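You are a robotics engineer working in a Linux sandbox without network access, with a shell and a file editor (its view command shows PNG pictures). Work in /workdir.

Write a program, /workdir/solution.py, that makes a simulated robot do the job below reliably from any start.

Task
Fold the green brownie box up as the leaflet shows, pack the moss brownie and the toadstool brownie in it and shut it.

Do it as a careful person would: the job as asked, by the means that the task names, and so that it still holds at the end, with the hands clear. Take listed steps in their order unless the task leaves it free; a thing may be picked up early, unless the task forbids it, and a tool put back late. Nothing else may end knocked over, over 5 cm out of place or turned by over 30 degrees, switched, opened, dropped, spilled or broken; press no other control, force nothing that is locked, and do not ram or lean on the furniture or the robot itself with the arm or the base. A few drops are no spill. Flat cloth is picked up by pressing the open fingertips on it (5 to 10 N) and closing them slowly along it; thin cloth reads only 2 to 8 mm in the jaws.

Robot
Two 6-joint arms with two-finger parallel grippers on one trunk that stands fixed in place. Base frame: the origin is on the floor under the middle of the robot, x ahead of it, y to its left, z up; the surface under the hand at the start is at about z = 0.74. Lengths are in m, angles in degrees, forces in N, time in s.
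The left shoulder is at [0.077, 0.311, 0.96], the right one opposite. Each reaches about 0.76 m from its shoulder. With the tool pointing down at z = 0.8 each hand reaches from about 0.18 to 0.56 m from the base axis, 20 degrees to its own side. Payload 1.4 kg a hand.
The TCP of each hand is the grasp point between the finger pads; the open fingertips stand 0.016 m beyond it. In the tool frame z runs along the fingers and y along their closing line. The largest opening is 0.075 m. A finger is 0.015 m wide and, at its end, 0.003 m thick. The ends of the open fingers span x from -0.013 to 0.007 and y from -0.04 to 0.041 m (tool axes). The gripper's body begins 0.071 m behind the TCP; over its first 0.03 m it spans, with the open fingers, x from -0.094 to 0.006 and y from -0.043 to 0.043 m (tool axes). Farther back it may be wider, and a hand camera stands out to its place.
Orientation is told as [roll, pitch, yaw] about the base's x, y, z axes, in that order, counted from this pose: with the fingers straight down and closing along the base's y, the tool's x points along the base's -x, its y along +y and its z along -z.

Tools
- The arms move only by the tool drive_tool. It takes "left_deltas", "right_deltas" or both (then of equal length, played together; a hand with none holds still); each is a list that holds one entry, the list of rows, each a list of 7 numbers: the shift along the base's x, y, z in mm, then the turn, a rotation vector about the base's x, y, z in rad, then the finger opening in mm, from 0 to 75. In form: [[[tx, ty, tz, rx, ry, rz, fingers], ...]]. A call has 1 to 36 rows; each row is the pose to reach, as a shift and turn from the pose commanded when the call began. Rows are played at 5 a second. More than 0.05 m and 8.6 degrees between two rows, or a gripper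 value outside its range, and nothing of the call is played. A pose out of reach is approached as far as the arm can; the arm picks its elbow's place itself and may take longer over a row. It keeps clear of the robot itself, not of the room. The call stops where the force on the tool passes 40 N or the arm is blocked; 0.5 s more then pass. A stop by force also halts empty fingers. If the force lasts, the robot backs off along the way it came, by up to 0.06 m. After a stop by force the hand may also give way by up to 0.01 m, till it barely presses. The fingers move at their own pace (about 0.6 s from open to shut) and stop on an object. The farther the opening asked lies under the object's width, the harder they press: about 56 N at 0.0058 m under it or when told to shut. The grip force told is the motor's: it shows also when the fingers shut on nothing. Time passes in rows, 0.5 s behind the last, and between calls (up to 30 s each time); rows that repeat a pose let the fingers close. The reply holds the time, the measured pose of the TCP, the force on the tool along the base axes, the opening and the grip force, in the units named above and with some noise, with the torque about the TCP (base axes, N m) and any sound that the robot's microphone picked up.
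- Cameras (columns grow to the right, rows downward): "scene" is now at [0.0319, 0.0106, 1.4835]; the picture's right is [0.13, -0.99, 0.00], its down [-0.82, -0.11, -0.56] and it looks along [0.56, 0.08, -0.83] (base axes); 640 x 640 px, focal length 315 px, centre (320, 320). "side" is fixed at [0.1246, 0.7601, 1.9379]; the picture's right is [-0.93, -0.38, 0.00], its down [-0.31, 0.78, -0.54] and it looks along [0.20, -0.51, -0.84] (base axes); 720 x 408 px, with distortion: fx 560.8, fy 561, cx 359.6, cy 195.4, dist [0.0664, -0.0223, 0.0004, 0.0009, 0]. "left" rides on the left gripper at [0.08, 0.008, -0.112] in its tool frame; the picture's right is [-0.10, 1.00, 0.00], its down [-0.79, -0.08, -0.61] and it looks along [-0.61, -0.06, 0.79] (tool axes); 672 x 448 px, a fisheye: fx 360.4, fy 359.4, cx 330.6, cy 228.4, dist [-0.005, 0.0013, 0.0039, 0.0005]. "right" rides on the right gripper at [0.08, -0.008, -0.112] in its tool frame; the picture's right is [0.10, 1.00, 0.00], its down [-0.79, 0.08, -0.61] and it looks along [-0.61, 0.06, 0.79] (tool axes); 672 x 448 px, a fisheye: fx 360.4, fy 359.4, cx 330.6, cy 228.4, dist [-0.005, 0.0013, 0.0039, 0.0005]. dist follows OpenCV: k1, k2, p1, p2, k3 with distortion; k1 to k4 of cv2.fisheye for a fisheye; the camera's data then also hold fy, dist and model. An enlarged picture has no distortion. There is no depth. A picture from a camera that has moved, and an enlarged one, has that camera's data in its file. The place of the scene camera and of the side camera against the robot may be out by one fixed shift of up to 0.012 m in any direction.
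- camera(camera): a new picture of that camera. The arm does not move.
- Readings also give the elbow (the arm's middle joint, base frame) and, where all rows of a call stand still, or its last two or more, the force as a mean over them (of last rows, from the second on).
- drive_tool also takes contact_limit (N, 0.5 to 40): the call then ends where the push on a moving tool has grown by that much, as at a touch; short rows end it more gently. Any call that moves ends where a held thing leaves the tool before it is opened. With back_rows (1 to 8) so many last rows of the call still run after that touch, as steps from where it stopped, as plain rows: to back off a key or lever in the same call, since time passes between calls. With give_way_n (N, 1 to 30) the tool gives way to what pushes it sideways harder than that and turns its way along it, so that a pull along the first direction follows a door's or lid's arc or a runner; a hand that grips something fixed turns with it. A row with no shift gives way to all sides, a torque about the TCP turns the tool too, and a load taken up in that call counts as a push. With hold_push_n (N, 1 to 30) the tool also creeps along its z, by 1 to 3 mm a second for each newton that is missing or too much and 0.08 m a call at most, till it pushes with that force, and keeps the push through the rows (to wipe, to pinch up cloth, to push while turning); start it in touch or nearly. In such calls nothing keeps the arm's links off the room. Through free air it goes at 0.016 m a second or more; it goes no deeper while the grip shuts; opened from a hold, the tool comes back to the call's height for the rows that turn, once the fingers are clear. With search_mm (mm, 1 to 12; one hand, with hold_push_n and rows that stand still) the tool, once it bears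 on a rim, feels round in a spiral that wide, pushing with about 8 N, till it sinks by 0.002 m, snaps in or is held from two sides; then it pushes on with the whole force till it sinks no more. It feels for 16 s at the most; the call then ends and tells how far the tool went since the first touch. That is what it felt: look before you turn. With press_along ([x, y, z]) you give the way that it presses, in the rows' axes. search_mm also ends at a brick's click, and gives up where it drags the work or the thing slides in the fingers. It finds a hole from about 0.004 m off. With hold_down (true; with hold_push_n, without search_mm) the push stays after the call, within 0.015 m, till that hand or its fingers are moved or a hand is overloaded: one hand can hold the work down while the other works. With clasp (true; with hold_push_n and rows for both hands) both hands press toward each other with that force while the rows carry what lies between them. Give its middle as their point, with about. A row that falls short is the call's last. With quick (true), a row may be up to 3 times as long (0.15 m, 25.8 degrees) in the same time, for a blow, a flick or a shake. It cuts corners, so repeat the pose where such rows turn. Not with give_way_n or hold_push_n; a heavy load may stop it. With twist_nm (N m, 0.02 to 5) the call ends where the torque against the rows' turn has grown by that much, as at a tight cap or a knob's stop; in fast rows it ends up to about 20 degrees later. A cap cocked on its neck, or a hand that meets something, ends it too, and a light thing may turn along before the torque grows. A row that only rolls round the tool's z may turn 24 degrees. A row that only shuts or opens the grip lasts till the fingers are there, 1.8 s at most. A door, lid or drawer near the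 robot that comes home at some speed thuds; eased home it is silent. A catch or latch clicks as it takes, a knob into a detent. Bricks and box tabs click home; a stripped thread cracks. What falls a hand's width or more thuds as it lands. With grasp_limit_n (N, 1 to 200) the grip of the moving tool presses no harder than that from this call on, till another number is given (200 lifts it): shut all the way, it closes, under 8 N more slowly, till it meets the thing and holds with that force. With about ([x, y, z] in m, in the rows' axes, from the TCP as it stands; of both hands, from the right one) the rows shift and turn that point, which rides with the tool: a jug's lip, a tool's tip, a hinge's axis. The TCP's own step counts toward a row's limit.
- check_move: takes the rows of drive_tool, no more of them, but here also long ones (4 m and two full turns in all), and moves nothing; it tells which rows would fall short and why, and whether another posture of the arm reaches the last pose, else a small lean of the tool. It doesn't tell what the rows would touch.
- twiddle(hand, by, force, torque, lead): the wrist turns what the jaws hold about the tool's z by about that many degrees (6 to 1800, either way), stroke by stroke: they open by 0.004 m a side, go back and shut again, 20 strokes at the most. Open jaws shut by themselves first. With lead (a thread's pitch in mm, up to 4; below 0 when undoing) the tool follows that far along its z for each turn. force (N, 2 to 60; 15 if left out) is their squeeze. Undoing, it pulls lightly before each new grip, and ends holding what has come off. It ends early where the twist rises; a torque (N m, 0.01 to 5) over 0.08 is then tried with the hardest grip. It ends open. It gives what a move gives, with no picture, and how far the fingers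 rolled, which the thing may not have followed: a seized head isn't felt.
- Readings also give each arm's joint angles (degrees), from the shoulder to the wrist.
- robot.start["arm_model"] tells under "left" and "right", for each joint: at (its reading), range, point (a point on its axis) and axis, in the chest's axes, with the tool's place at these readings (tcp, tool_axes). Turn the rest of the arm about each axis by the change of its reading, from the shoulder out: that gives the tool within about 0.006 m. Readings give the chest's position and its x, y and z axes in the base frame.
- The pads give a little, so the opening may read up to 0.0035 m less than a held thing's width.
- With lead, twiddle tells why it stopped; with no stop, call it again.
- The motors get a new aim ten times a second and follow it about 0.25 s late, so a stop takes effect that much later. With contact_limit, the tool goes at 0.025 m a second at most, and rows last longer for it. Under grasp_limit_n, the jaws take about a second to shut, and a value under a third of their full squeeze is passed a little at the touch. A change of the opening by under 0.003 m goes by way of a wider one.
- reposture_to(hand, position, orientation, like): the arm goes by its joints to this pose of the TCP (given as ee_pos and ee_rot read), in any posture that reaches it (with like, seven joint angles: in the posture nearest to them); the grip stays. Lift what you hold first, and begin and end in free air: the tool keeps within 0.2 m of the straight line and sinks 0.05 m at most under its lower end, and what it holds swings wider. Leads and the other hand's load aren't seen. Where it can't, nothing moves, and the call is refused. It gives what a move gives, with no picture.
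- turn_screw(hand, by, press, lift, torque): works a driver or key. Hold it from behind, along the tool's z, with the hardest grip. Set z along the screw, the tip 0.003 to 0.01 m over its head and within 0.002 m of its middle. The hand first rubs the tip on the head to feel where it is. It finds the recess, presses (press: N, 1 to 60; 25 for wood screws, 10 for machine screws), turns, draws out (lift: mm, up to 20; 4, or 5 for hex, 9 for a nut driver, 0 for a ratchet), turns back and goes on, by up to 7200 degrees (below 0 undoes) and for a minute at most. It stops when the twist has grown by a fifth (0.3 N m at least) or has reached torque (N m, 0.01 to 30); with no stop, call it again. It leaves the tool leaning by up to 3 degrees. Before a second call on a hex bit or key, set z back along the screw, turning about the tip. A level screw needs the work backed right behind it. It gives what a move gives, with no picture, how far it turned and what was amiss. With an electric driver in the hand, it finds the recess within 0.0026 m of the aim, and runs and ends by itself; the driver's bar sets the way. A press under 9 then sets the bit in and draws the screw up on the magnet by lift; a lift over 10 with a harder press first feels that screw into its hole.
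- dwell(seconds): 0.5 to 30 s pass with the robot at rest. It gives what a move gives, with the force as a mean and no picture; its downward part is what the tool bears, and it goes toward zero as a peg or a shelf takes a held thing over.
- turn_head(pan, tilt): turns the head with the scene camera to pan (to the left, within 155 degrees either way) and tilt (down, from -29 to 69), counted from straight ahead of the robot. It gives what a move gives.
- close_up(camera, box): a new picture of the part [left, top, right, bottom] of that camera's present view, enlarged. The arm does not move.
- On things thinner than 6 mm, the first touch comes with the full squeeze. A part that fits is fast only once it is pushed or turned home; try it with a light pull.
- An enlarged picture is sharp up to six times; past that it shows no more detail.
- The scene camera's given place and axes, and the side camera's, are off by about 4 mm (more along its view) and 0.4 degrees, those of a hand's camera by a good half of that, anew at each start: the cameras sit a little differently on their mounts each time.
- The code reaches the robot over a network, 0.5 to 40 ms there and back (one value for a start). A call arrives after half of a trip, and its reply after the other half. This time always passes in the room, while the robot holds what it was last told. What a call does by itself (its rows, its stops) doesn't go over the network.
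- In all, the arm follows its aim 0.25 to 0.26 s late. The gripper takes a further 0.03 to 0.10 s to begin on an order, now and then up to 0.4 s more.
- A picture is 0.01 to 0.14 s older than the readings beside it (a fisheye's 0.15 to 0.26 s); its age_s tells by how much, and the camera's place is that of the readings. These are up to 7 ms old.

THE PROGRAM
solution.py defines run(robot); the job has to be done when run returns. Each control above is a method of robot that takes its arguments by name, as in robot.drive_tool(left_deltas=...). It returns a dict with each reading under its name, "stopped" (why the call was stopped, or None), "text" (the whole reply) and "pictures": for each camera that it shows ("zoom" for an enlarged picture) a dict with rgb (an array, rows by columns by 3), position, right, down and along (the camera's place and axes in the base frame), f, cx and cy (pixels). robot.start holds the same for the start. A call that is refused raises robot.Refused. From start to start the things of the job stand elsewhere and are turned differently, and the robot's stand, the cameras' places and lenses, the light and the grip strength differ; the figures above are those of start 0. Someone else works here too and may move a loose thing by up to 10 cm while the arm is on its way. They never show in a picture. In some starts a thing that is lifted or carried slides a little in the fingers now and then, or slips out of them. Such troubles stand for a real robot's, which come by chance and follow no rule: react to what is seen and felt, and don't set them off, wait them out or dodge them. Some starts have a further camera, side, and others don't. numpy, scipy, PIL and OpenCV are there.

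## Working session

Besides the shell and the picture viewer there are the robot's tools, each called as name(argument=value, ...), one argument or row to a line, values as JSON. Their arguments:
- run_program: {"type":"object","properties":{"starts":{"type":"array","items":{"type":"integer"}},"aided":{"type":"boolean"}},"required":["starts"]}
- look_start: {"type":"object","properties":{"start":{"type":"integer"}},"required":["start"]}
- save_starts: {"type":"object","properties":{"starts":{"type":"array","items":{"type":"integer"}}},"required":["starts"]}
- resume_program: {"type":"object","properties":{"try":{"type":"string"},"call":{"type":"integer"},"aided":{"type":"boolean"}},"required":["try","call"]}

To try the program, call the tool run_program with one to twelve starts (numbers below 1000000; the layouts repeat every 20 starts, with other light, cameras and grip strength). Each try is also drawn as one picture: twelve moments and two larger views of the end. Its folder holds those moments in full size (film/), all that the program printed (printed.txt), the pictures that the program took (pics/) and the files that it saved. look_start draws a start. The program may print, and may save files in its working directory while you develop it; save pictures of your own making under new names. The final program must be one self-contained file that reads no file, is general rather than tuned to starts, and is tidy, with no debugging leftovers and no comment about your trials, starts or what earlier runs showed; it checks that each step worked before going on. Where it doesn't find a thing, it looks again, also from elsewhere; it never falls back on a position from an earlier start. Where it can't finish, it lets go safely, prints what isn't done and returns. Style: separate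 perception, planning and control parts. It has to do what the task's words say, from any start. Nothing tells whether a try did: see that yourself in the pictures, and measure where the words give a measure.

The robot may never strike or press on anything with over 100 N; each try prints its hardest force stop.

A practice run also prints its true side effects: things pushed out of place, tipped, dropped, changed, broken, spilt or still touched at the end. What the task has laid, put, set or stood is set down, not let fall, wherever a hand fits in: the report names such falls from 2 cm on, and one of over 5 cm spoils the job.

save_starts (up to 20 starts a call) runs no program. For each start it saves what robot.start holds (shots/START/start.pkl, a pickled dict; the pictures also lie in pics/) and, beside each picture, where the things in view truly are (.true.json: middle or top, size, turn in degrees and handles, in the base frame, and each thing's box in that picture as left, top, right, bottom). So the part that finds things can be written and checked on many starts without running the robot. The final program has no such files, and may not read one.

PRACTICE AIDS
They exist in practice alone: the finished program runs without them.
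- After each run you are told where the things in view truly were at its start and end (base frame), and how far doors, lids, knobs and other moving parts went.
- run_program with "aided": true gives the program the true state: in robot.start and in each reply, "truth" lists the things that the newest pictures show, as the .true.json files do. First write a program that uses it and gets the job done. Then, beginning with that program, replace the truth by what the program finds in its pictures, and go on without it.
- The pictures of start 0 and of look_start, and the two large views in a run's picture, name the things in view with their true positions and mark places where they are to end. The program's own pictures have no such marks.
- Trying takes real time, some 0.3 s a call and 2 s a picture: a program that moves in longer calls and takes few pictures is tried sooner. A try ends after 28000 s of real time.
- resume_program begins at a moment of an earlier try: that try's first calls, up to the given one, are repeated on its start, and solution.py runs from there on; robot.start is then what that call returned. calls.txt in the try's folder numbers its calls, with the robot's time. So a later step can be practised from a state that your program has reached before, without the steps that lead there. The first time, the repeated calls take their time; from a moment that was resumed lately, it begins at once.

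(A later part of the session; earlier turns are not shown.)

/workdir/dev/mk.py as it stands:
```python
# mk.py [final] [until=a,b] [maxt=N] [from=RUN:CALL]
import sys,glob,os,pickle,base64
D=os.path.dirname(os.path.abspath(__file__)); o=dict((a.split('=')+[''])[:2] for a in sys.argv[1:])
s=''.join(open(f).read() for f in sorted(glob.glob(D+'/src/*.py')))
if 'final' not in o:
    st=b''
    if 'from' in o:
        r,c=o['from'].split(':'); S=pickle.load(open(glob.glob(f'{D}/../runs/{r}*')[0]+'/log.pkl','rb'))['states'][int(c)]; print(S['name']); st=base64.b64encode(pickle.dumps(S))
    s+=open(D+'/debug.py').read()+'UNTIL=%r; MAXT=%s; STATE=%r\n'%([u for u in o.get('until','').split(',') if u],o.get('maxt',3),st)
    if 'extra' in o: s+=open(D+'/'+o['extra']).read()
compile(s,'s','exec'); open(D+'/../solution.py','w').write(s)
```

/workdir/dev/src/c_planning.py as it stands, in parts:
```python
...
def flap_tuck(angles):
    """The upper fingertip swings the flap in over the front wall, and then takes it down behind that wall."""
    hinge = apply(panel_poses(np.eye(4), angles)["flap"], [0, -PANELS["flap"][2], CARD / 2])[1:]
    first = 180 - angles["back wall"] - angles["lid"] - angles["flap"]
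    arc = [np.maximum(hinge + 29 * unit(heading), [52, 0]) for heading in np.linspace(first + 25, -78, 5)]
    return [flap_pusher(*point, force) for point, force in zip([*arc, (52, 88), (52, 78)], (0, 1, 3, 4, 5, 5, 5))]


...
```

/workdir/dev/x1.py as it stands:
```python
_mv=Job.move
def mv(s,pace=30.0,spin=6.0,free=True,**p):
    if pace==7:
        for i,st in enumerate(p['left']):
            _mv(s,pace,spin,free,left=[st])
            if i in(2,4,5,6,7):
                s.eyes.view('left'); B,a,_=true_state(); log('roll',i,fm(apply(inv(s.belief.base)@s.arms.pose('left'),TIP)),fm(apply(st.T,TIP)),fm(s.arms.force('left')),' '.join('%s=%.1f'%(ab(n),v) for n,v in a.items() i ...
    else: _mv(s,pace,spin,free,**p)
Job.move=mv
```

```bash
cd /workdir; sed -n 1,260p dev/src/e_job.py
```

```text
# ====================================================== the job =======================================================

class Job:
    EARS = ("near front ear", "far front ear", "far back ear", "near back ear")
    FRONT = ("front wall", "wall top", "inner wall")
    LID = ("back wall", "lid", "flap", "near wing", "far wing")

    def __init__(self, robot):
        self.belief = Belief()
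        self.arms = Arms(robot, self.belief)
        self.eyes = Eyes(self.arms, self.belief)
        self.pinning = set()    # hands that press the card onto the table
        self.tray_grip = None   # the left hand's pose in the card's frame while it holds the tray
        self.clicked, self.packed = False, set()

    def stages(self):
        """What is to be done, in order: its name, its test, the step that does it, and the creases that this moves."""
        def folded(name, least):
            return lambda: self.angle(name) >= least

        sides = [("near side", "far side"), ("far side", "near side")]
        return [
            ("find the blank", lambda: self.belief.base is not None, self.survey, ()),
            *[(f"loosen the {n}", folded(n, 6.5), partial(self.loosen_side, n), (n,)) for n in sides[0]],
            *[(f"fold the {n} up", folded(n, 86), partial(self.fold_side, n), (n, *ears_of(n))) for n in sides[1]],
            *[(f"fold the {n} in", folded(n, 80), partial(self.fold_ear, n), (n, PANELS[n][0])) for n in self.EARS],
            ("roll the front wall over", lambda: self.angle(*self.FRONT) > 225, self.roll_wall, self.FRONT),
            ("click its tabs home", lambda: self.clicked, self.click_wall, self.FRONT),
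            *[(f"fold the {n} up", folded(n, 88), partial(self.fold_wing, n), self.LID) for n in self.LID[:2:-1]],
            ("fold the flap up", folded("flap", 45), self.fold_flap, self.LID),
            *[(f"pack the {n}", partial(self.packed.__contains__, n), partial(self.pack, n), ()) for n in BERTHS],
            ("shut the lid", lambda: self.angle("back wall", "lid") > 173, self.shut_lid, self.LID[:3])]

    def run(self, tries=5):
        stages, tried = self.stages(), Counter()
        while undone := [stage for stage in stages if not stage[1]()]:
            name, _, step, creases = undone[0]
            tried[name] += 1
            if tried[name] > tries:
                self.clear_off()
                print("Not done: " + "; ".join(stage[0] for stage in undone) + ".")
                return
            self.attempt(name, step, creases)
        print("The box is folded, packed and shut.")

    def attempt(self, name, step, creases):
        before = {crease: self.angle(crease) for crease in creases}
        try:
            step()
        except Stumble as trouble:
            print(f"Trying to {name}: {trouble}")
            self.recover(before)

    # ------------------------------------------------- common moves -------------------------------------------------

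    def angle(self, *names):
        return sum(self.belief.angles[name] for name in names)

    def move(self, pace=30.0, spin=6.0, free=True, **paths):
        """As Arms.move, with the steps in the card's frame."""
        self.arms.move(pace, spin, free, **{h: [step.placed(self.belief.base) for step in path]
                                            for h, path in paths.items()})

    def approach(self, hand, plan, gap, height=110, also=()):
        """Goes to the pose plan() by the card and looks; follows if the card proves to be elsewhere."""
        for _ in range(3):
            goal = self.belief.base @ plan()
            self.arms.travel(height, **{hand: (goal, gap)})
            self.eyes.look(hand, *also)
            if apart(goal, self.belief.base @ plan())[0] < 20:
                return
        raise Stumble("the card keeps shifting")

    def rise(self, hand, height, gap=None):
        T = self.arms.pose(hand)
        self.arms.move(free=False, **{hand: [Step(T, rows=4 if self.arms.loaded(hand) else 1),
                                             Step(leaned_within_reach(hand, lifted(T, height)), gap)]})
        self.pinning.discard(hand)

    def pin(self, hand, T, gap=0, force=18):
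        """Presses the card onto the table with the fingertips."""
        self.approach(hand, lambda: lifted(T, 25), gap, 130)
        self.arms.reach(hand, self.belief.base @ lifted(T, 8), tolerance=3)
        self.move(free=False, **{hand: [Step(lifted(T, -4), rows=3)]})
        self.arms.press(hand, force, 8)
        self.pinning.add(hand)
        self.belief.stir(3, 1)

    def grasp(self, hand, limit, widths=(0.8, 6)):
        if not widths[0] < self.arms.jaws(hand, 0, limit) < widths[1]:
            raise Stumble(f"the {hand} jaws closed to {self.arms.gap(hand):.1f} mm")

    def park(self, *hands):
        self.arms.travel(170, **{h: (parked(h), 75) for h in hands})

    def clear_off(self):
        """Sets down and lets go of whatever is held and takes both hands away."""
        def let_go(hand):
            self.arms.press(hand, 0)
            self.arms.jaws(hand, max(self.arms.gap(hand) + 15, 25))
            self.arms.move(free=False, **{hand: [Step(leaned_within_reach(hand, backed(self.arms.pose(hand), 55)))]})

        self.arms.carrying, self.pinning = False, set()
        moves = [partial(let_go, "right"), partial(let_go, "left"), partial(self.park, "right"),
                 partial(self.park, "left")]
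        if self.tray_grip is not None:
            moves.insert(1, partial(self.move_tray, (bearing(self.belief.base[:3, 0]), 0)))
        for move in moves:
            with suppress(Stumble):
                move()
        self.tray_grip = None

    def recover(self, before):
        """Lets go and finds out afresh how the card lies; `before` has the earlier angles of the creases worked on."""
        self.clear_off()
        if self.belief.base is not None:
            self.belief.stir(15, 6)
            self.belief.loosen(before, 25)
            sprung = {name: lasting_fold(self.angle(name)) for name in before}
            with suppress(Stumble):
                self.eyes.look("scene", guesses=(before, sprung))

    def survey(self):
        self.park(*HANDS)
        self.arms.wait(0.5)
        for hand in HANDS:
            self.eyes.view(hand)
        try:
            self.eyes.find_card()
        except Stumble:
            self.belief.base = None
            raise

    # --------------------------------------------------- the tray ---------------------------------------------------

    def drag_blank(self, goal):
        """Drags the flat blank under two fingertips to where the hands can work on it."""
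        for _ in range(6):
            distance, angle = apart(self.belief.base, goal)
            if distance < 14 and angle < 4:
                return
            end = blend(self.belief.base, goal, min(1, 40 / (angle + 1e-6)))
            self.pin("right", blank_presser(self.belief.base, end), 75, 14)
            grip = inv(self.belief.base) @ self.arms.pose("right")
            for stage in drag_stages(self.belief.base, end):
                self.arms.slide("right", stage @ grip, 14)
            self.belief.put(flattened(self.arms.pose("right") @ inv(grip)), 12, 4)
            self.rise("right", 50)
            self.eyes.look("scene", "right")
        raise Stumble("the blank doesn't follow")

    def loosen_side(self, name):
        """Pinches a flat side between its rim and the base and rolls it, so that it stays a little off the table."""
        self.drag_blank(BLANK_SPOTS[name])
        self.approach("right", lambda: side_pinch(name, 25)[0], 75, 100)
        base, (down, outer) = self.belief.base, side_pinch(name, 1)
        axis = -PANELS[name][1][0] * base[:3, 1]
        self.arms.reach("right", base @ lifted(down, 8))
        self.move(right=[Step(lifted(down, -2), rows=3), Step(down, push=-20 * Z, at=outer, rows=7)])
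        moments = []
        for _ in range(25):  # roll on the outer tip till the inner one bears as well
            moments.append(self.arms.tip_moment("right") @ axis)
            if moments[-1] < max(moments) - 0.03 * self.arms.force("right")[2]:
                break
            self.arms.nudge("right", axis, 0.6)
        gap = self.arms.jaws("right", WALL - 12, 20, rows=1)
        T, inner = self.arms.pose("right"), outer * [1, -gap / 75, 1]
        self.arms.move(spin=8, right=[Step(about(apply(T, inner), axis, roll) @ T, push=-17 * Z, at=inner)
                                      for roll in np.linspace(0, 33, 9)[1:]])
        self.arms.jaws("right", 75)
        self.rise("right", 60)
        self.belief.stir(7, 2)
        self.belief.expect({name: 8}, 5)
        self.eyes.look("scene", "right")

    def fold_side(self, name):
        """One hand holds the base down; a finger of the other bends the side over till it will stay upright."""
        hand, ears, first = SIDE_PUSHER[name], ears_of(name), max(0, self.angle(name) - 25)
        self.approach(hand, lambda: lifted(side_pusher(name, first, 50 if first else 76).T, 25), 75, 130)
        self.pin(OTHER[hand], BASE_HOLD[OTHER[hand]])
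        self.eyes.look(hand)
        if first:
            entry = [side_pusher(name, first)]
        else:
            self.arms.reach(hand, self.belief.base @ lifted(side_pusher(name, 0, 74).T, 6))
            self.arms.reach(hand, self.belief.base @ side_pusher(name, 1, 73).T)
            entry = [side_pusher(name, 4, 45)]
        stroke = [side_pusher(name, angle, force=4) for angle in np.linspace(first + 10, 150, 15)]
        self.move(8, free=False, **{hand: entry + stroke})
        for force in (7, 13):
            self.move(free=False, **{hand: [side_pusher(name, 170, force=force)] * 3})
            self.arms.wait(13)
            self.belief.stir(3, 1, 0.6)
            self.belief.expect({name: 155}, 7)
            self.belief.expect(dict.fromkeys(ears, -55), 22)
            self.eyes.look(hand, "scene", guesses=[{name: 160, **dict.fromkeys(ears, -73)}])
            if self.angle(name) > 151:
                break
        way_back = [side_pusher(name, angle, 54) for angle in np.linspace(155, 82, 6)]
        self.move(15, free=False, **{hand: way_back + [Step(lifted(way_back[-1].T, 50), 50)]})
        self.belief.expect({name: lasting_fold(self.angle(name))}, 4)
        self.belief.expect({ear: -lasting_fold(-self.angle(ear)) for ear in ears}, 12)
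        self.rise(OTHER[hand], 110)
        self.belief.stir(4, 1.5)
        self.eyes.look(hand, "scene")

    def fold_ear(self, name, bend=152):
        """The left hand holds the blank down; the right takes the ear from above and turns it on its crease."""
        side = PANELS[name][0]
        if "left" not in self.pinning:
            self.approach("right", lambda: at([0, -60, 130], leaning(0, -10)), 44, 130)
            self.pin("left", WALL_HOLD)

        def facing():
            return max(self.angle(name), 0 if name == "far front ear" else -12)

        def grip(depth):
            return ear_grip(name, self.angle(side), self.angle(name), depth, facing())

        self.approach("right", lambda: grip(-15), 44)
        self.move(right=[Step(grip(20))])
        self.grasp("right", 30)
        first, lean = facing(), self.angle(side)
        self.move(spin=8, free=False, right=[Step(ear_grip(name, np.interp(a, [first, first + 30], [lean, 87]), a))
                                             for a in np.linspace(first, bend, 22)])
        self.arms.wait(8)
        self.move(spin=8, free=False, right=[Step(ear_grip(name, np.interp(a, [90, 120], [89, 87]), a))
                                             for a in np.linspace(bend, 90, 9)[1:]])
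        self.arms.jaws("right", 24, rows=2)
        self.move(right=[Step(ear_grip(name, 89, 90, -30))])
        self.belief.stir(2.5, 1, 0.5)
        self.belief.expect({name: 88}, 6)
        self.belief.expect({side: 88}, 3)
        self.eyes.look("right")

    def roll_wall(self):
        """The right hand holds the tray by its near side; a left finger raises the front wall and rolls it over."""
        if "left" in self.pinning:
            self.rise("left", 40)
        first, roll = max(14, self.angle("front wall") - 12), max(2, self.angle(*self.FRONT[1:]))
        under = wall_roller(first, roll, 45, x=-30)
        self.approach("right", lambda: side_grip(-15), 36)
        self.approach("left", lambda: shift(0, 35, 15) @ under.T, 0, 60 if first < 15 else 150)
        self.move(right=[Step(side_grip(28))])
        self.grasp("right", 200)
        grip = inv(self.belief.base) @ self.arms.pose("right")
        tipped = about([0, -HALF, 0], X, 10 if first < 15 else 0) @ grip
        self.move(free=False, right=[Step(tipped, rows=4)], left=[Step(shift(0, 32, 0) @ under.T, rows=4)])
        self.move(12, left=[under])
        self.move(free=False, right=[Step(grip, rows=3), Step(grip, push=-10 * Z, rows=4)])
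        self.move(14, free=False, left=[wall_roller(a, max(roll, 0.2 * a), 45, x=a / 3 - 30, force=2)
                                        for a in np.linspace(first, 86, 12)])
        stages = [blend(self.belief.base, tray_at(TRAY_YAW, 0), s) for s in np.linspace(0, 1, 12)]
        self.arms.move(free=False, right=[Step(B @ grip, push=-3 * Z) for B in stages],
                       left=[wall_roller(86, max(roll, 17), 45, x=0, force=2).placed(B) for B in stages])
        self.arms.press("right", 10)
        self.belief.put(flattened(self.arms.pose("right") @ inv(grip)), 5, 2.5, 0.7)
        self.belief.expect({"front wall": 85, "wall top": max(roll, 12) / 2, "inner wall": max(roll, 12) / 2}, 7)
```

```bash
cd /workdir; sed -n 260,500p dev/src/e_job.py
```

```text
        self.belief.expect({"front wall": 85, "wall top": max(roll, 12) / 2, "inner wall": max(roll, 12) / 2}, 7)
        self.belief.loosen(("near side", *self.EARS[:2]), 3)
        self.eyes.look("scene", "left", "right")
        self.move(7, 4, False, left=wall_roll())
        self.belief.stir(3, 1.5, 0.7)
        self.belief.expect({"front wall": 90, "near side": 90, "far side": 90, **dict.fromkeys(self.EARS[:2], 90)}, 1.5)
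        self.belief.expect({"wall top": 90, "inner wall": 62}, 10)
        if (self.arms.pose("left") - self.belief.base @ wall_roll()[-1].T)[2, 3] > 18:
            raise Stumble("the inner wall didn't go over the ears")
        self.eyes.look("left", "scene")
        self.move(free=False, left=[Step(wall_grip(30), 24, rows=4)])
        self.arms.press("right", 0, 3)
        self.arms.jaws("right", 24, rows=2)
        self.move(right=[Step(side_grip(-40))])
        self.belief.stir(4, 2, 0.6)

    def click_wall(self):
        """Squeezes the rolled wall low down, presses on it and eases the grip, so that the tabs drop into the slots."""
        self.park("right")
        if apart(self.arms.pose("left"), self.belief.base @ wall_grip(30))[0] > 25:
            self.approach("left", lambda: wall_grip(80, 66), 44)
        else:
            self.eyes.look("left", "scene")
        self.move(free=False, left=[Step(wall_grip(30, 66), 44, rows=3), Step(wall_grip(12, 66), rows=4),
                                    Step(wall_grip(12), 34, rows=3)])
        self.arms.heard = ""
        self.grasp("left", 200, (3, 16))
        self.move(free=False, left=[Step(wall_grip(12), rows=4)])
        self.arms.press("left", 12)
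        for limit in (20, 8):
            self.arms.jaws("left", 0, limit, rows=4)
        if "click" not in self.arms.heard:
            self.arms.press("left", 22)
        self.arms.press("left", 0, 3)
        self.arms.move(free=False, left=[Step(self.arms.pose("left"), 30, rows=4)])
        self.move(left=[Step(wall_grip(78), 36)])
        self.belief.stir(5, 2)
        self.belief.expect({"wall top": 84, "inner wall": 95 if "click" in self.arms.heard else 75}, 10)
        self.eyes.look("left", "scene")
        self.clicked = "click" in self.arms.heard or self.angle(*self.FRONT[1:]) > 176

    # ---------------------------------------------------- the lid ---------------------------------------------------

    def take_tray(self):
        if self.tray_grip is None:
            if apart(self.arms.pose("left"), self.belief.base @ wall_grip(78))[0] > 25:
                self.approach("left", lambda: wall_grip(78), 36)
            self.move(left=[Step(wall_grip(22))])
            self.grasp("left", 25, (5, 14))
            self.belief.stir(3, 1.5)
            self.eyes.look("left")
            self.tray_grip = inv(self.belief.base) @ self.arms.pose("left")

    def tray_step(self, yaw, tilt):
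        return Step(tray_at(yaw, tilt) @ self.tray_grip, push=-4 * Z)

    def move_tray(self, *places):
        """Takes the held tray through these (yaw, tilt)."""
        self.arms.move(spin=5, free=False, left=[self.tray_step(*place) for place in places])
        self.note_tray(places[-1][1])

    def note_tray(self, tilt):
        if self.arms.gap("left") < 3:
            self.tray_grip = None
            raise Stumble("the tray slipped out of the left hand")
        base = self.arms.pose("left") @ inv(self.tray_grip)
        self.belief.put(base if tilt else flattened(base), 4, 2, 2.5 if tilt else 0.5)

    def take_lid_part(self, grip, gap):
        """Takes a wing or the flap, at the pose grip(), from behind the lid with the right hand."""
        self.eyes.look("scene", "left")
        self.arms.swing("right", [backed(self.belief.base @ grip(), 70)], gap)
        self.eyes.look("right")
        self.arms.reach("right", backed(self.belief.base @ grip(), 35), tolerance=4)
        self.move(15, right=[Step(grip())])
        self.grasp("right", 200)

    def leave_lid_part(self):
        self.arms.jaws("right", 30, rows=2)
        self.arms.move(right=[Step(backed(self.arms.pose("right"), 55))])
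        self.eyes.look("scene", "right")
        self.arms.move(right=[Step(backed(self.arms.pose("right"), 30))])

    def fold_wing(self, name, bend=159):
        """With the tray tipped forward the lid hangs in the air, and the right hand can take a wing and turn it."""
        def lead(*states):  # each is the tray's tilt and the angles of back wall, lid and wing
            states = between(states)
            grips = [tray_at(WING_YAW, tilt) @ wing_grip(name, {"back wall": wall, "lid": lid, name: wing})
                     for tilt, wall, lid, wing in states]
            self.arms.move(45, 9, False, left=[self.tray_step(WING_YAW, tilt) for tilt in states[:, 0]],
                           right=[Step(T) for T in grips])

        self.take_tray()
        flat = self.angle("back wall") < 25
        tilt = 45 if flat else 15
        ahead = backed(tray_at(WING_YAW, tilt) @ wing_grip(name, self.belief.angles), 85)
        self.arms.swing("right", [ahead], 50)
        if flat:
            self.move_tray((-5, 0), (-5, 20), (-12, 35), (-25, 45), (WING_YAW, 45))
        else:
            self.move_tray((WING_YAW, tilt))
        self.belief.loosen(("back wall", "lid"), 2)
        self.take_lid_part(lambda: wing_grip(name, self.belief.angles), 50)
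        state = (tilt, self.angle("back wall"), self.angle("lid"), self.angle(name))
        if flat:
            lead(state, (0, 60, 4, 10), (0, 101, -11, 10))
            self.arms.wait(6)
            state = (0, 101, -11, 10)
        if name == "far wing":
            bent, end = (0, 68, 4, bend), (15, 48, 2, 93)
            lead(state, (0, 68, 4, max(80, state[3])), bent)
        else:
            bent, end = (*state[:3], bend), (*state[:3], 93)
            lead(state, bent)
        self.arms.wait(12)
        lead(bent, end)
        self.note_tray(end[0])
        self.belief.expect({name: 93, "back wall": 40 if flat else self.angle("back wall")}, 6)
        self.belief.loosen(("lid", "flap"), 3)
        self.leave_lid_part()

    def fold_flap(self, bend=100):
        """Folds the flap only part of the way: its spring is what will hold the lid shut."""
        def lead(*states):
            self.move(spin=8, free=False, right=[Step(flap_grip(dict(zip(self.LID, s)))) for s in between(states)])

        self.take_tray()
        self.move_tray((bearing(self.belief.base[:3, 0]), 0), (TRAY_YAW, 0))
        self.belief.loosen(("back wall", "lid"), 2)
        self.take_lid_part(lambda: flap_grip(self.belief.angles), 60)
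        wall, lid, flap = (self.angle(name) for name in self.LID[:3])
        lead((wall, lid, flap), (wall + 4, lid - 4, bend))
        self.arms.wait(6)
        lead((wall + 4, lid - 4, bend), (wall, lid, 56))
        self.note_tray(0)
        self.belief.expect({"flap": 56}, 6)
        self.belief.loosen(("back wall", "lid"), 2)
        self.leave_lid_part()

    # ---------------------------------------------- packing and shutting --------------------------------------------

    def release_tray(self):
        if self.tray_grip is not None:
            self.arms.press("left", 0, 3)
            self.arms.jaws("left", 30, rows=2)
            self.tray_grip = None
            self.move(left=[Step(wall_grip(85))])
            self.belief.stir(4, 2)

    def pack(self, name):
        self.release_tray()
        self.park(*HANDS)
        self.arms.wait(0.5)
        self.eyes.look("scene")
        brownie = self.eyes.find_brownie(name)
        if not self.lies_well(brownie):
            self.carry(name, brownie)
            self.park("left")
            self.belief.stir(3, 1.5)
            self.eyes.look("scene")
            brownie = self.eyes.find_brownie(name)
        if self.lies_well(brownie):
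            self.packed.add(name)

    def lies_well(self, brownie):
        """Whether it lies in the tray and leaves room for the wings and the flap."""
        corners = apply(inv(self.belief.base) @ brownie, block((-0.5, 0.5), (-0.5, 0.5), (0,)) * BROWNIE)
        return np.abs(corners[:, 0]).max() < 63 and -HALF < corners[:, 1].min() and corners[:, 1].max() < 50

    def carry(self, name, brownie):
        opening = 60 if in_tray(self.belief.base, brownie) else 72
        for _ in range(3):
            brownie, tilt, roll = brownie_pick(brownie)
            self.arms.travel(110, left=(lifted(brownie_grip(brownie, tilt, roll), 40), opening))
            self.arms.wait(0.5)
            expected, brownie = brownie, self.eyes.measure_brownie(self.eyes.view("left"), name, brownie, 110)
            if brownie is None:
                raise Stumble(f"the {name} isn't under the hand")
            distance, angle = apart(expected, brownie)
            if distance < 15 and angle < 10:
                break
        grip = brownie_grip(brownie, tilt, roll)
        self.arms.reach("left", lifted(grip, 20))
        self.arms.move(free=False, left=[Step(grip, rows=3)])
        self.grasp("left", 7, (35, 54))
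        berth = brownie_grip(BERTHS[name], tilt, roll)
        self.arms.carrying = True
        self.arms.travel(92, left=(self.belief.base @ lifted(berth, 75), None))
        self.eyes.look("left")
        if self.arms.gap("left") < 30:
            raise Stumble(f"the {name} slipped out of the hand")
        self.arms.reach("left", self.belief.base @ lifted(berth, 26))
        self.move(free=False, left=[Step(lifted(berth, 0.5), rows=4)])
        self.arms.carrying = False
        self.arms.jaws("left", 56)
        self.move(15, left=[Step(lifted(berth, 30)), Step(lifted(berth, 80))])

    def shut_lid(self):
        """The right hand swings the lid forward against the left, which then tucks the flap in and presses."""
        self.approach("left", lambda: fence(92), 0)
        self.move(left=[Step(fence(74.5))])
        behind = lid_pusher(min(50, self.angle("back wall") + self.angle("lid") / 3), 0, 20, 30, 22).T
        way = [upper_tip_at(-260, 220, 70, 1, 30, 15), upper_tip_at(-250, 100, 35, 1, 30, 15), behind]
        self.arms.swing("right", [self.belief.base @ T for T in way], 30)
        self.move(free=False, right=[lid_pusher(*state, force=2) for state in LID_RAISE])
        self.move(left=[Step(fence(115)), flap_pusher(115, 135)])
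        self.belief.stir(5, 3, 0.5)
        self.belief.expect({"back wall": 89}, 3)
        self.belief.expect({"lid": 61}, 8)
        self.eyes.look("scene", "left", "right")
        if self.angle("back wall", "lid") < 135:
            raise Stumble("the wings didn't go in")
        above, *tuck = flap_tuck(self.belief.angles)
        self.move(left=[above])
        self.move(free=False, left=tuck)
        self.move(free=False, left=[flap_pusher(95, 90)])
        self.belief.stir(4, 2, 0.5)
        self.belief.expect({"back wall": 87}, 3)
        self.belief.expect({"lid": 73, "flap": 90}, 14)
        self.eyes.look("scene", "left", guesses=[{"flap": 56}])
        if self.angle("flap") < 85:
            raise Stumble("the flap didn't go in")
        self.move(left=[Step(flap_pusher(95, 150).T, 0), Step(lid_presser(125))])
        self.move(free=False, left=[Step(lid_presser(66), rows=10), Step(lid_presser(66), push=-14 * Z, rows=5)])
        self.arms.move(free=False, right=[Step(backed(self.arms.pose("right"), 60))])
        self.arms.wait(15)
        self.rise("left", 55)
        self.park(*HANDS)
        self.arms.wait(3)
        self.belief.stir(4, 2)
        self.belief.expect({"back wall": 89, "lid": 88, "flap": 91}, 4)
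        self.eyes.look("scene")


def run(robot):
    Job(robot).run()
```

```bash
cd /workdir; cat dev/ed.py; sed -i 's/(52, 88), (52, 78)\]/(52, 90), (52, 82)]/' dev/src/c_planning.py; python3 dev/mk.py maxt=2 extra=x1.py; nproc; free -g | head -2
```

```text
import os
D=os.path.dirname(os.path.abspath(__file__))
def sub(f,a,b):
    p=[D+'/src/'+x for x in os.listdir(D+'/src') if x.startswith(f)][0]; s=open(p).read(); assert s.count(a)==1,(s.count(a),a); open(p,'w').write(s.replace(a,b))
def span(f,a,z,b):
    p=[D+'/src/'+x for x in os.listdir(D+'/src') if x.startswith(f)][0]; s=open(p).read(); assert s.count(a)==1,(s.count(a),a); i=s.index(a); j=s.index(z,i+len(a)); open(p,'w').write(s[:i]+b+s[j:])
2
               total        used        free      shared  buff/cache   available
Mem:               3           0           3           0           0           3
```

run_program(
  starts=[13,1,6,3],
  aided=true,
)

```text
start 13: the program ran to its end; ended at 596 s after 345 calls; force stops 0; side effects: none; picture: runs/050_start13/film.png
truly, at the start (base frame, m): green brownie box middle [0.447, -0.144, 0.741], turned 179.0 degrees; moss brownie middle [0.452, 0.139, 0.758], turned -88.0 degrees; green brownie box inside top [0.447, -0.145, 0.743], turned 179.0 degrees; toadstool brownie middle [0.572, 0.142, 0.758], turned -88.0 degrees; green brownie box right side middle [0.344, -0.141, 0.741], turned to -0.0 degrees (shut 90.0, open 0.0); green brownie box right back ear middle [0.342, -0.239, 0.741], turned to 0.0 degrees (shut 90.0, open 0.0); green brownie box back wall middle [0.445, -0.247, 0.741], turned to -0.0 degrees (shut 90.0, open 0.0); cottage door middle [0.458, 0.422, 0.775], turned -90.0 degrees; wafer ridge roll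 middle [0.348, 0.37, 0.76], turned 0.0 degrees; green brownie box right front ear middle [0.347, -0.043, 0.741], turned to -0.0 degrees (shut 90.0, open 0.0); marble wafer board middle [0.348, 0.37, 0.748], turned -90.0 degrees; green brownie box right lid wing middle [0.352, -0.346, 0.741], turned to 0.0 degrees (shut 90.0, open 0.0); forked fir half middle [0.508, 0.412, 0.788], turned -90.0 degrees; green brownie box front wall middle [0.45, -0.04, 0.741], turned to -0.0 degrees (shut 90.0, open 0.0); green brownie box lid middle [0.442, -0.345, 0.741], turned to -0.0 degrees (shut 90.0, open 0.0); green brownie box left side middle [0.55, -0.146, 0.741], turned to -0.0 degrees (shut 90.0, open 0.0)
truly, at the end (base frame, m): green brownie box middle [0.433, -0.179, 0.741], turned -168.0 degrees; moss brownie middle [0.452, 0.139, 0.758], turned -88.0 degrees; green brownie box inside top [0.433, -0.181, 0.743], turned -168.0 degrees; toadstool brownie middle [0.572, 0.142, 0.758], turned -88.0 degrees; green brownie box left side middle [0.506, -0.164, 0.773], turned to 83.6 degrees (shut 90.0, open 0.0); green brownie box left back ear middle [0.491, -0.238, 0.776], turned to 88.0 degrees (shut 90.0, open 0.0); green brownie box inner wall middle [0.409, -0.065, 0.824], turned to 21.7 degrees (shut 90.0, open 0.0); green brownie box left front ear middle [0.463, -0.099, 0.776], turned to 81.9 degrees (shut 90.0, open 0.0); green brownie box wall top middle [0.409, -0.064, 0.789], turned to 27.8 degrees (shut 90.0, open 0.0); green brownie box back wall middle [0.453, -0.28, 0.742], turned to 0.2 degrees (shut 90.0, open 0.0); green brownie box right back ear middle [0.406, -0.255, 0.772], turned to 89.1 degrees (shut 90.0, open 0.0); green brownie box right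 front ear middle [0.378, -0.12, 0.772], turned to 88.4 degrees (shut 90.0, open 0.0); green brownie box front wall middle [0.414, -0.087, 0.764], turned to 44.8 degrees (shut 90.0, open 0.0); green brownie box right side middle [0.364, -0.193, 0.773], turned to 91.9 degrees (shut 90.0, open 0.0); green brownie box left lid wing middle [0.562, -0.361, 0.742], turned to 0.1 degrees (shut 90.0, open 0.0); green brownie box lid middle [0.473, -0.376, 0.742], turned to -0.2 degrees (shut 90.0, open 0.0)
truly, parts that move: green brownie box right side turns from 90 (shut) to 0 (open) degrees: -0 at the start, -0 to 161 on the way, 91.9 at the end; green brownie box right back ear turns from 90 (shut) to 0 (open) degrees: 0 at the start, -77.8 to 152.5 on the way, 89.1 at the end; green brownie box back wall turns from 90 (shut) to 0 (open) degrees: -0 at the start, -3.5 to 8.7 on the way, 0.2 at the end; green brownie box right front ear turns from 90 (shut) to 0 (open) degrees: -0 at the start, -77.8 to 150.6 on the way, 88.4 at the end; green brownie box right lid wing turns from 90 (shut) to 0 (open) degrees: 0 at the start, 0 to 1.1 on the way, 1.1 at the end; green brownie box front wall turns from 90 (shut) to 0 (open) degrees: -0 at the start, -6.4 to 90.4 on the way, 44.8 at the end; green brownie box lid turns from 90 (shut) to 0 (open) degrees: -0 at the start, -0.2 to 0.4 on the way, -0.2 at the end; green brownie box left side turns from 90 (shut) to 0 (open) degrees: -0 at the start, -0 to 160.7 on the way, 83.6 at the end
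Trying to click its tabs home: the left jaws closed to 32.8 mm
Trying to fold the far side up: right hand out of reach, approached as far as the arm can: row 5 (row 5: the arm would meet the other arm; short by 0.026 m and 3.0 degrees)
Trying to fold the far side up: left hand out of reach, approached as far as the arm can: row 21 (row 21: the arm would meet the other arm; short by 0.028 m and 4.0 degrees)
halted

start 1: the program ran to its end; ended at 1151 s after 717 calls; force stops 0; side effects: none; picture: runs/050_start1/film.png
truly, at the start (base frame, m): green brownie box middle [0.27, -0.127, 0.741], turned -177.0 degrees; moss brownie middle [0.402, 0.192, 0.758], turned -113.0 degrees; green brownie box inside top [0.27, -0.129, 0.743], turned -177.0 degrees; toadstool brownie middle [0.513, 0.146, 0.758], turned -113.0 degrees; marble brownie board middle [0.458, 0.169, 0.744], turned -113.0 degrees; forked fir half middle [0.408, 0.358, 0.788], turned -90.0 degrees; green brownie box back wall middle [0.276, -0.23, 0.741], turned to -0.0 degrees (shut 90.0, open 0.0); green brownie box left side middle [0.373, -0.122, 0.741], turned to -0.0 degrees (shut 90.0, open 0.0); pointed fir half middle [0.458, 0.358, 0.792], turned -90.0 degrees; cottage fence middle [0.358, 0.375, 0.771], turned -90.0 degrees; green brownie box inner wall middle [0.261, 0.045, 0.741], turned to -0.0 degrees (shut 90.0, open 0.0); green brownie box left back ear middle [0.378, -0.219, 0.741], turned to 0.0 degrees (shut 90.0, open 0.0); green brownie box right side middle [0.167, -0.133, 0.741], turned to -0.0 degrees (shut 90.0, open 0.0); green brownie box front wall middle [0.265, -0.024, 0.741], turned to -0.0 degrees (shut 90.0, open 0.0); green brownie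 box wall top middle [0.263, 0.011, 0.741], turned to -0.0 degrees (shut 90.0, open 0.0); green brownie box right back ear middle [0.173, -0.23, 0.741], turned to 0.0 degrees (shut 90.0, open 0.0)
truly, at the end (base frame, m): green brownie box middle [0.252, -0.158, 0.741], turned -171.0 degrees; moss brownie middle [0.236, -0.166, 0.753], turned -173.0 degrees; green brownie box inside top [0.252, -0.16, 0.743], turned -171.0 degrees; toadstool brownie middle [0.286, -0.169, 0.753], turned -173.0 degrees; green brownie box wall top middle [0.242, -0.09, 0.805], turned to 78.9 degrees (shut 90.0, open 0.0); green brownie box front wall middle [0.241, -0.087, 0.773], turned to 89.7 degrees (shut 90.0, open 0.0); green brownie box inner wall middle [0.242, -0.094, 0.775], turned to 100.4 degrees (shut 90.0, open 0.0); green brownie box right front ear middle [0.201, -0.097, 0.773], turned to 89.6 degrees (shut 90.0, open 0.0); green brownie box left front ear middle [0.284, -0.084, 0.774], turned to 89.6 degrees (shut 90.0, open 0.0); green brownie box lid flap middle [0.288, -0.393, 0.874], turned to 54.9 degrees (shut 90.0, open 0.0); green brownie box right side middle [0.182, -0.169, 0.773], turned to 91.0 degrees (shut 90.0, open 0.0); green brownie box left side middle [0.323, -0.147, 0.773], turned to 88.9 degrees (shut 90.0, open 0.0); green brownie box right lid wing middle [0.213, -0.337, 0.833], turned to 93.6 degrees (shut 90.0, open 0.0); green brownie box lid middle [0.279, -0.337, 0.812], turned to -1.0 degrees (shut 90.0, open 0.0); green brownie box right back ear middle [0.221, -0.232, 0.772], turned to 89.3 degrees (shut 90.0, open 0.0); green brownie box left back ear middle [0.304, -0.22, 0.774], turned to 88.9 degrees (shut 90.0, open 0.0)
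truly, parts that move: green brownie box back wall turns from 90 (shut) to 0 (open) degrees: -0 at the start, -3.8 to 85.4 on the way, 33.3 at the end; green brownie box left side turns from 90 (shut) to 0 (open) degrees: -0 at the start, -0 to 159.7 on the way, 88.9 at the end; green brownie box inner wall turns from 90 (shut) to 0 (open) degrees: -0 at the start, -0.1 to 110.6 on the way, 100.4 at the end; green brownie box left back ear turns from 90 (shut) to 0 (open) degrees: 0 at the start, -73.6 to 150.7 on the way, 88.9 at the end; green brownie box right side turns from 90 (shut) to 0 (open) degrees: -0 at the start, -0 to 161.1 on the way, 91 at the end; green brownie box front wall turns from 90 (shut) to 0 (open) degrees: -0 at the start, -7.2 to 90.4 on the way, 89.7 at the end; green brownie box wall top turns from 90 (shut) to 0 (open) degrees: -0 at the start, -0.3 to 87.1 on the way, 78.9 at the end; green brownie box right back ear turns from 90 (shut) to 0 (open) degrees: 0 at the start, -78 to 152.7 on the way, 89.3 at the end
Trying to shut the lid: left hand out of reach, approached as far as the arm can: row 19 (row 19: the arm would meet the robot's body; short by 0.004 m and 0.0 degrees)
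Trying to shut the lid: left hand out of reach, approached as far as the arm can: row 18 (row 18: the arm would meet the robot's body; short by 0.009 m and 1.0 degrees)
Trying to shut the lid: left hand out of reach, approached as far as the arm can: row 18 (row 18: the arm would meet the robot's body; short by 0.014 m and 1.0 degrees)
halted

start 6: the program ran to its end; ended at 217 s after 161 calls; force stops 0; side effects: none; picture: runs/050_start6/film.png
truly, at the start (base frame, m): green brownie box middle [0.448, -0.182, 0.741], turned 156.0 degrees; moss brownie middle [0.554, 0.151, 0.758], turned -120.0 degrees; green brownie box inside top [0.448, -0.183, 0.743], turned 156.0 degrees; toadstool brownie middle [0.658, 0.092, 0.758], turned -120.0 degrees; green brownie box right back ear middle [0.315, -0.229, 0.741], turned to 0.0 degrees (shut 90.0, open 0.0); green brownie box right side middle [0.354, -0.14, 0.741], turned to -0.0 degrees (shut 90.0, open 0.0); green brownie box back wall middle [0.407, -0.276, 0.741], turned to -0.0 degrees (shut 90.0, open 0.0); wafer ridge roll middle [0.348, 0.37, 0.76], turned 0.0 degrees; green brownie box right front ear middle [0.394, -0.051, 0.741], turned to -0.0 degrees (shut 90.0, open 0.0); marble wafer board middle [0.348, 0.37, 0.748], turned -90.0 degrees; green brownie box right lid wing middle [0.283, -0.332, 0.741], turned to 0.0 degrees (shut 90.0, open 0.0); green brownie box lid middle [0.367, -0.366, 0.741], turned to -0.0 degrees (shut 90.0, open 0.0); green brownie box front wall middle [0.49, -0.087, 0.741], turned to -0.0 degrees (shut 90.0, open 0.0); cottage door middle [0.458, 0.422, 0.775], turned -90.0 degrees; green brownie box left back ear middle [0.503, -0.313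, 0.741], turned to 0.0 degrees (shut 90.0, open 0.0); green brownie box left side middle [0.543, -0.223, 0.741], turned to -0.0 degrees (shut 90.0, open 0.0)
truly, at the end (base frame, m): green brownie box middle [0.417, -0.217, 0.741], turned 172.0 degrees; moss brownie middle [0.554, 0.151, 0.758], turned -120.0 degrees; green brownie box inside top [0.417, -0.219, 0.743], turned 172.0 degrees; toadstool brownie middle [0.658, 0.092, 0.758], turned -120.0 degrees; wafer ridge roll middle [0.348, 0.37, 0.76], turned 0.0 degrees; green brownie box right lid wing middle [0.3, -0.408, 0.742], turned to 0.2 degrees (shut 90.0, open 0.0); marble wafer board middle [0.348, 0.37, 0.748], turned -90.0 degrees; green brownie box lid middle [0.39, -0.417, 0.742], turned to -0.1 degrees (shut 90.0, open 0.0); green brownie box lid flap middle [0.378, -0.509, 0.742], turned to 0.0 degrees (shut 90.0, open 0.0); green brownie box right back ear middle [0.302, -0.3, 0.742], turned to 0.5 degrees (shut 90.0, open 0.0); cottage door middle [0.458, 0.422, 0.775], turned -90.0 degrees; green brownie box back wall middle [0.403, -0.319, 0.742], turned to 0.0 degrees (shut 90.0, open 0.0); cottage fence middle [0.458, 0.325, 0.771], turned -90.0 degrees; green brownie box left lid wing middle [0.479, -0.432, 0.742], turned to 0.0 degrees (shut 90.0, open 0.0); forked fir half middle [0.508, 0.412, 0.788], turned -90.0 degrees; forked fir half middle [0.508, 0.308, 0.788], turned -90.0 degrees
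truly, parts that move: green brownie box right back ear turns from 90 (shut) to 0 (open) degrees: 0 at the start, 0 to 0.5 on the way, 0.5 at the end; green brownie box right side turns from 90 (shut) to 0 (open) degrees: -0 at the start, -0 to 0.9 on the way, 0 at the end; green brownie box back wall turns from 90 (shut) to 0 (open) degrees: -0 at the start, -0 to 0.1 on the way, 0 at the end; green brownie box right front ear turns from 90 (shut) to 0 (open) degrees: -0 at the start, -0 to 0.2 on the way, 0.2 at the end; green brownie box right lid wing turns from 90 (shut) to 0 (open) degrees: 0 at the start, 0 to 0.2 on the way, 0.2 at the end; green brownie box lid turns from 90 (shut) to 0 (open) degrees: -0 at the start, -0.1 to -0 on the way, -0.1 at the end; green brownie box front wall turns from 90 (shut) to 0 (open) degrees: -0 at the start, -0 to 0.1 on the way, 0.1 at the end; green brownie box left back ear turns from 90 (shut) to 0 (open) degrees: 0 at the start, 0 to 1.1 on the way, 1 at the end
Not done: loosen the near side; loosen the far side; fold the far side up; fold the near side up; fold the near front ear in; fold the far front ear in; fold the far back ear in; fold the near back ear in; roll the front wall over; click its tabs home; fold the far wing up; fold the near wing up; fold the flap up; pack the moss brownie; pack the toadstool brownie; shut the lid.

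start 3: the program ran to its end; ended at 176 s after 136 calls; force stops 0; side effects: none; picture: runs/050_start3/film.png
truly, at the start (base frame, m): green brownie box middle [0.489, -0.118, 0.741], turned 151.0 degrees; moss brownie middle [0.385, 0.184, 0.758], turned -79.0 degrees; green brownie box inside top [0.489, -0.12, 0.743], turned 151.0 degrees; toadstool brownie middle [0.502, 0.208, 0.758], turned -79.0 degrees; marble brownie board middle [0.444, 0.196, 0.744], turned -79.0 degrees; green brownie box right front ear middle [0.448, 0.017, 0.741], turned to -0.0 degrees (shut 90.0, open 0.0); green brownie box right back ear middle [0.352, -0.153, 0.741], turned to 0.0 degrees (shut 90.0, open 0.0); green brownie box right lid wing middle [0.31, -0.252, 0.741], turned to 0.0 degrees (shut 90.0, open 0.0); green brownie box right side middle [0.399, -0.068, 0.741], turned to -0.0 degrees (shut 90.0, open 0.0); green brownie box back wall middle [0.439, -0.208, 0.741], turned to -0.0 degrees (shut 90.0, open 0.0); cottage fence middle [0.458, 0.425, 0.771], turned -90.0 degrees; forked fir half middle [0.508, 0.408, 0.788], turned -90.0 degrees; green brownie box lid middle [0.391, -0.294, 0.741], turned to -0.0 degrees (shut 90.0, open 0.0); green brownie box inner wall middle [0.574, 0.032, 0.741], turned to -0.0 degrees (shut 90.0, open 0.0); green brownie box wall top middle [0.557, 0.002, 0.741], turned to -0.0 degrees (shut 90.0, open 0.0); green brownie box front wall middle [0.54, -0.028, 0.741], turned to -0.0 degrees (shut 90.0, open 0.0)
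truly, at the end (base frame, m): green brownie box middle [0.407, -0.213, 0.742], turned 171.0 degrees; moss brownie middle [0.385, 0.184, 0.758], turned -79.0 degrees; green brownie box inside top [0.406, -0.215, 0.743], turned 171.0 degrees; toadstool brownie middle [0.502, 0.208, 0.758], turned -79.0 degrees; wafer ridge roll middle [0.348, 0.47, 0.76], turned 0.0 degrees; green brownie box right lid wing middle [0.285, -0.401, 0.742], turned to 0.2 degrees (shut 90.0, open 0.0); marble wafer board middle [0.348, 0.47, 0.748], turned -90.0 degrees; green brownie box lid flap middle [0.36, -0.504, 0.742], turned to 0.0 degrees (shut 90.0, open 0.0); green brownie box lid middle [0.375, -0.412, 0.742], turned to -0.0 degrees (shut 90.0, open 0.0); green brownie box right back ear middle [0.29, -0.293, 0.742], turned to 0.3 degrees (shut 90.0, open 0.0); cottage fence middle [0.458, 0.425, 0.771], turned -90.0 degrees; green brownie box back wall middle [0.39, -0.315, 0.742], turned to 0.0 degrees (shut 90.0, open 0.0); cottage door middle [0.458, 0.522, 0.775], turned -90.0 degrees; green brownie box left lid wing middle [0.464, -0.429, 0.742], turned to 0.2 degrees (shut 90.0, open 0.0); forked fir half middle [0.508, 0.408, 0.788], turned -90.0 degrees; forked fir half middle [0.508, 0.512, 0.788], turned -90.0 degrees
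truly, parts that move: green brownie box right front ear turns from 90 (shut) to 0 (open) degrees: -0 at the start, -0 to 0.2 on the way, 0.1 at the end; green brownie box right back ear turns from 90 (shut) to 0 (open) degrees: 0 at the start, 0 to 0.3 on the way, 0.3 at the end; green brownie box right lid wing turns from 90 (shut) to 0 (open) degrees: 0 at the start, 0 to 0.2 on the way, 0.2 at the end; green brownie box right side turns from 90 (shut) to 0 (open) degrees: -0 at the start, -0 to 0.2 on the way, 0 at the end; green brownie box back wall turns from 90 (shut) to 0 (open) degrees: -0 at the start, -0 to 0.1 on the way, 0 at the end; green brownie box lid turns from 90 (shut) to 0 (open) degrees: -0 at the start, -0.1 to -0 on the way, -0 at the end; green brownie box inner wall turns from 90 (shut) to 0 (open) degrees: -0 at the start, -0 to -0 on the way, 0 at the end; green brownie box wall top turns from 90 (shut) to 0 (open) degrees: -0 at the start, -0 to -0 on the way, 0 at the end
Not done: loosen the near side; loosen the far side; fold the far side up; fold the near side up; fold the near front ear in; fold the far front ear in; fold the far back ear in; fold the near back ear in; roll the front wall over; click its tabs home; fold the far wing up; fold the near wing up; fold the flap up; pack the moss brownie; pack the toadstool brownie; shut the lid.
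```

```bash
cd /workdir; cut -c1-190 runs/050_start6/log.txt | head -70; cat runs/050_start6/printed.txt | head
```

```text
0 0s == find the blank
3 3s   mount left True (0.3 0.6 -1.2 -0.0 0.0 -0.1)
4 3s   mount right True (-0.2 -2.6 3.0 0.1 -0.0 0.0)
8 5s  #8 S ok 494*0.92 (444 -182)-24 mv3 err(-4 -0 1)-0.0 t0/0 
8 5s =>  
8 5s == loosen the near side
9 10s look loosen_side:1246>drag_blank:1235>pin:1174>approach:1161 
11 11s  #11 R ok 166*0.92 (440 -181)-24 mv4 err(-8 1 1)-0.0 t0/0 
19 24s look loosen_side:1246>drag_blank:1241 
22 25s  #21 S ok 265*0.92 (414 -211)-19 mv14 err(-10 -0 0)+0.3 t0/0 
22 25s  #22 R ok 213*0.81 (414 -213)-19 mv2 err(-10 -2 1)+0.2 t0/0 
23 29s look loosen_side:1246>drag_blank:1235>pin:1174>approach:1161 
25 30s  #25 R ok 169*0.99 (414 -213)-19 mv0 err(-10 -2 1)+0.2 t0/0 
33 44s look loosen_side:1246>drag_blank:1241 
36 45s  #35 S ok 299*0.84 (405 -219)-14 mv3 err(-9 -1 -1)-0.1 t0/0 
36 45s  #36 R ok 188*0.81 (404 -219)-14 mv1 err(-10 -1 -0)+0.0 t0/0 
37 48s look loosen_side:1246>drag_blank:1235>pin:1174>approach:1161 
39 49s  #39 R ok 164*0.96 (404 -219)-14 mv1 err(-10 -1 -0)-0.0 t0/0 
47 62s look loosen_side:1246>drag_blank:1241 
50 63s  #49 S ok 317*0.87 (403 -220)-11 mv3 err(-10 -1 0)-0.1 t0/0 
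50 63s  #50 R ok 181*0.93 (403 -219)-11 mv1 err(-10 -0 1)+0.0 t0/0 
51 66s look loosen_side:1246>drag_blank:1235>pin:1174>approach:1161 
53 67s  #53 R ok 169*0.97 (402 -220)-11 mv0 err(-11 -1 1)-0.0 t0/0 
61 80s look loosen_side:1246>drag_blank:1241 
64 81s  #63 S ok 331*0.88 (401 -220)-9 mv3 err(-11 0 0)-0.1 t0/0 
64 81s  #64 R ok 177*0.88 (401 -219)-9 mv1 err(-11 1 1)-0.0 t0/0 
65 86s look loosen_side:1247>approach:1161 
67 87s  #67 R ok 149*0.73 (399 -219)-9 mv2 err(-13 1 1)-0.1 t0/0 
74 97s   jaws right 74.9->52.3 (51,20)
76 101s   jaws right 50.6->74.4 (75,None)
77 103s look loosen_side:1266 
80 104s  #79 S ok 283*0.95 (398 -219)-9 mv1 err(-12 0 1)-0.3 t0/0 ns=2~1/0
80 104s  #80 R ok 129*0.78 (397 -219)-9 mv1 err(-13 -0 0)-0.2 t0/0 
80 104s =>  
80 104s == loosen the near side
81 107s look loosen_side:1247>approach:1161 
83 108s  #83 R ok 149*0.83 (397 -219)-9 mv1 err(-13 -0 0)-0.2 t0/0 
88 116s   jaws right 74.9->51.7 (51,20)
90 120s   jaws right 51.2->74.4 (75,None)
91 122s look loosen_side:1266 
94 123s  #93 S ok 283*0.95 (395 -219)-9 mv1 err(-14 -0 -0)-0.3 t0/0 ns=2~1/0
94 123s  #94 R ok 129*0.78 (395 -219)-9 mv0 err(-14 -0 -1)-0.2 t0/0 
94 123s =>  
94 123s == loosen the near side
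95 126s look loosen_side:1247>approach:1161 
97 127s  #97 R ok 150*0.75 (395 -219)-9 mv0 err(-14 -0 -1)-0.2 t0/0 
102 134s   jaws right 74.9->56.2 (51,20)
104 138s   jaws right 50.9->74.2 (75,None)
105 140s look loosen_side:1266 
108 141s  #107 S ok 286*0.96 (395 -219)-9 mv0 err(-14 -0 -0)-0.2 t0/0 ns=2~1/0
108 141s  #108 R ok 129*0.78 (394 -219)-9 mv0 err(-15 -0 -1)-0.2 t0/0 
108 141s =>  
108 141s == loosen the near side
109 147s look loosen_side:1246>drag_blank:1235>pin:1174>approach:1161 
111 148s  #111 R ok 158*0.98 (394 -219)-9 mv1 err(-15 -0 -1)-0.3 t0/0 
119 160s look loosen_side:1246>drag_blank:1241 
122 161s  #121 S ok 307*0.93 (405 -217)-8 mv4 err(-14 1 0)+0.3 t0/0 
122 161s  #122 R ok 199*0.93 (404 -217)-8 mv0 err(-15 1 1)+0.4 t0/0 
123 166s look loosen_side:1247>approach:1161 
125 167s  #125 R ok 149*0.77 (404 -217)-8 mv0 err(-15 1 1)+0.4 t0/0 
133 177s   jaws right 74.6->52.2 (51,20)
135 181s   jaws right 51.0->74.2 (75,None)
136 183s look loosen_side:1266 
139 184s  #138 S ok 280*0.96 (402 -217)-8 mv2 err(-16 0 1)+0.3 t0/0 ns=2~1/0
139 184s  #139 R ok 129*0.78 (402 -217)-8 mv0 err(-16 -0 0)+0.3 t0/0 
139 184s =>  
139 184s == loosen the near side
140 187s look loosen_side:1247>approach:1161 
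142 188s  #142 R ok 150*0.73 (402 -217)-8 mv0 err(-16 -0 0)+0.3 t0/0 
147 196s   jaws right 74.9->53.1 (51,20)
Not done: loosen the near side; loosen the far side; fold the far side up; fold the near side up; fold the near front ear in; fold the far front ear in; fold the far back ear in; fold the near back ear in; roll the front wall over; click its tabs home; fold the far wing up; fold the near wing up; fold the flap up; pack the moss brownie; pack the toadstool brownie; shut the lid.
```

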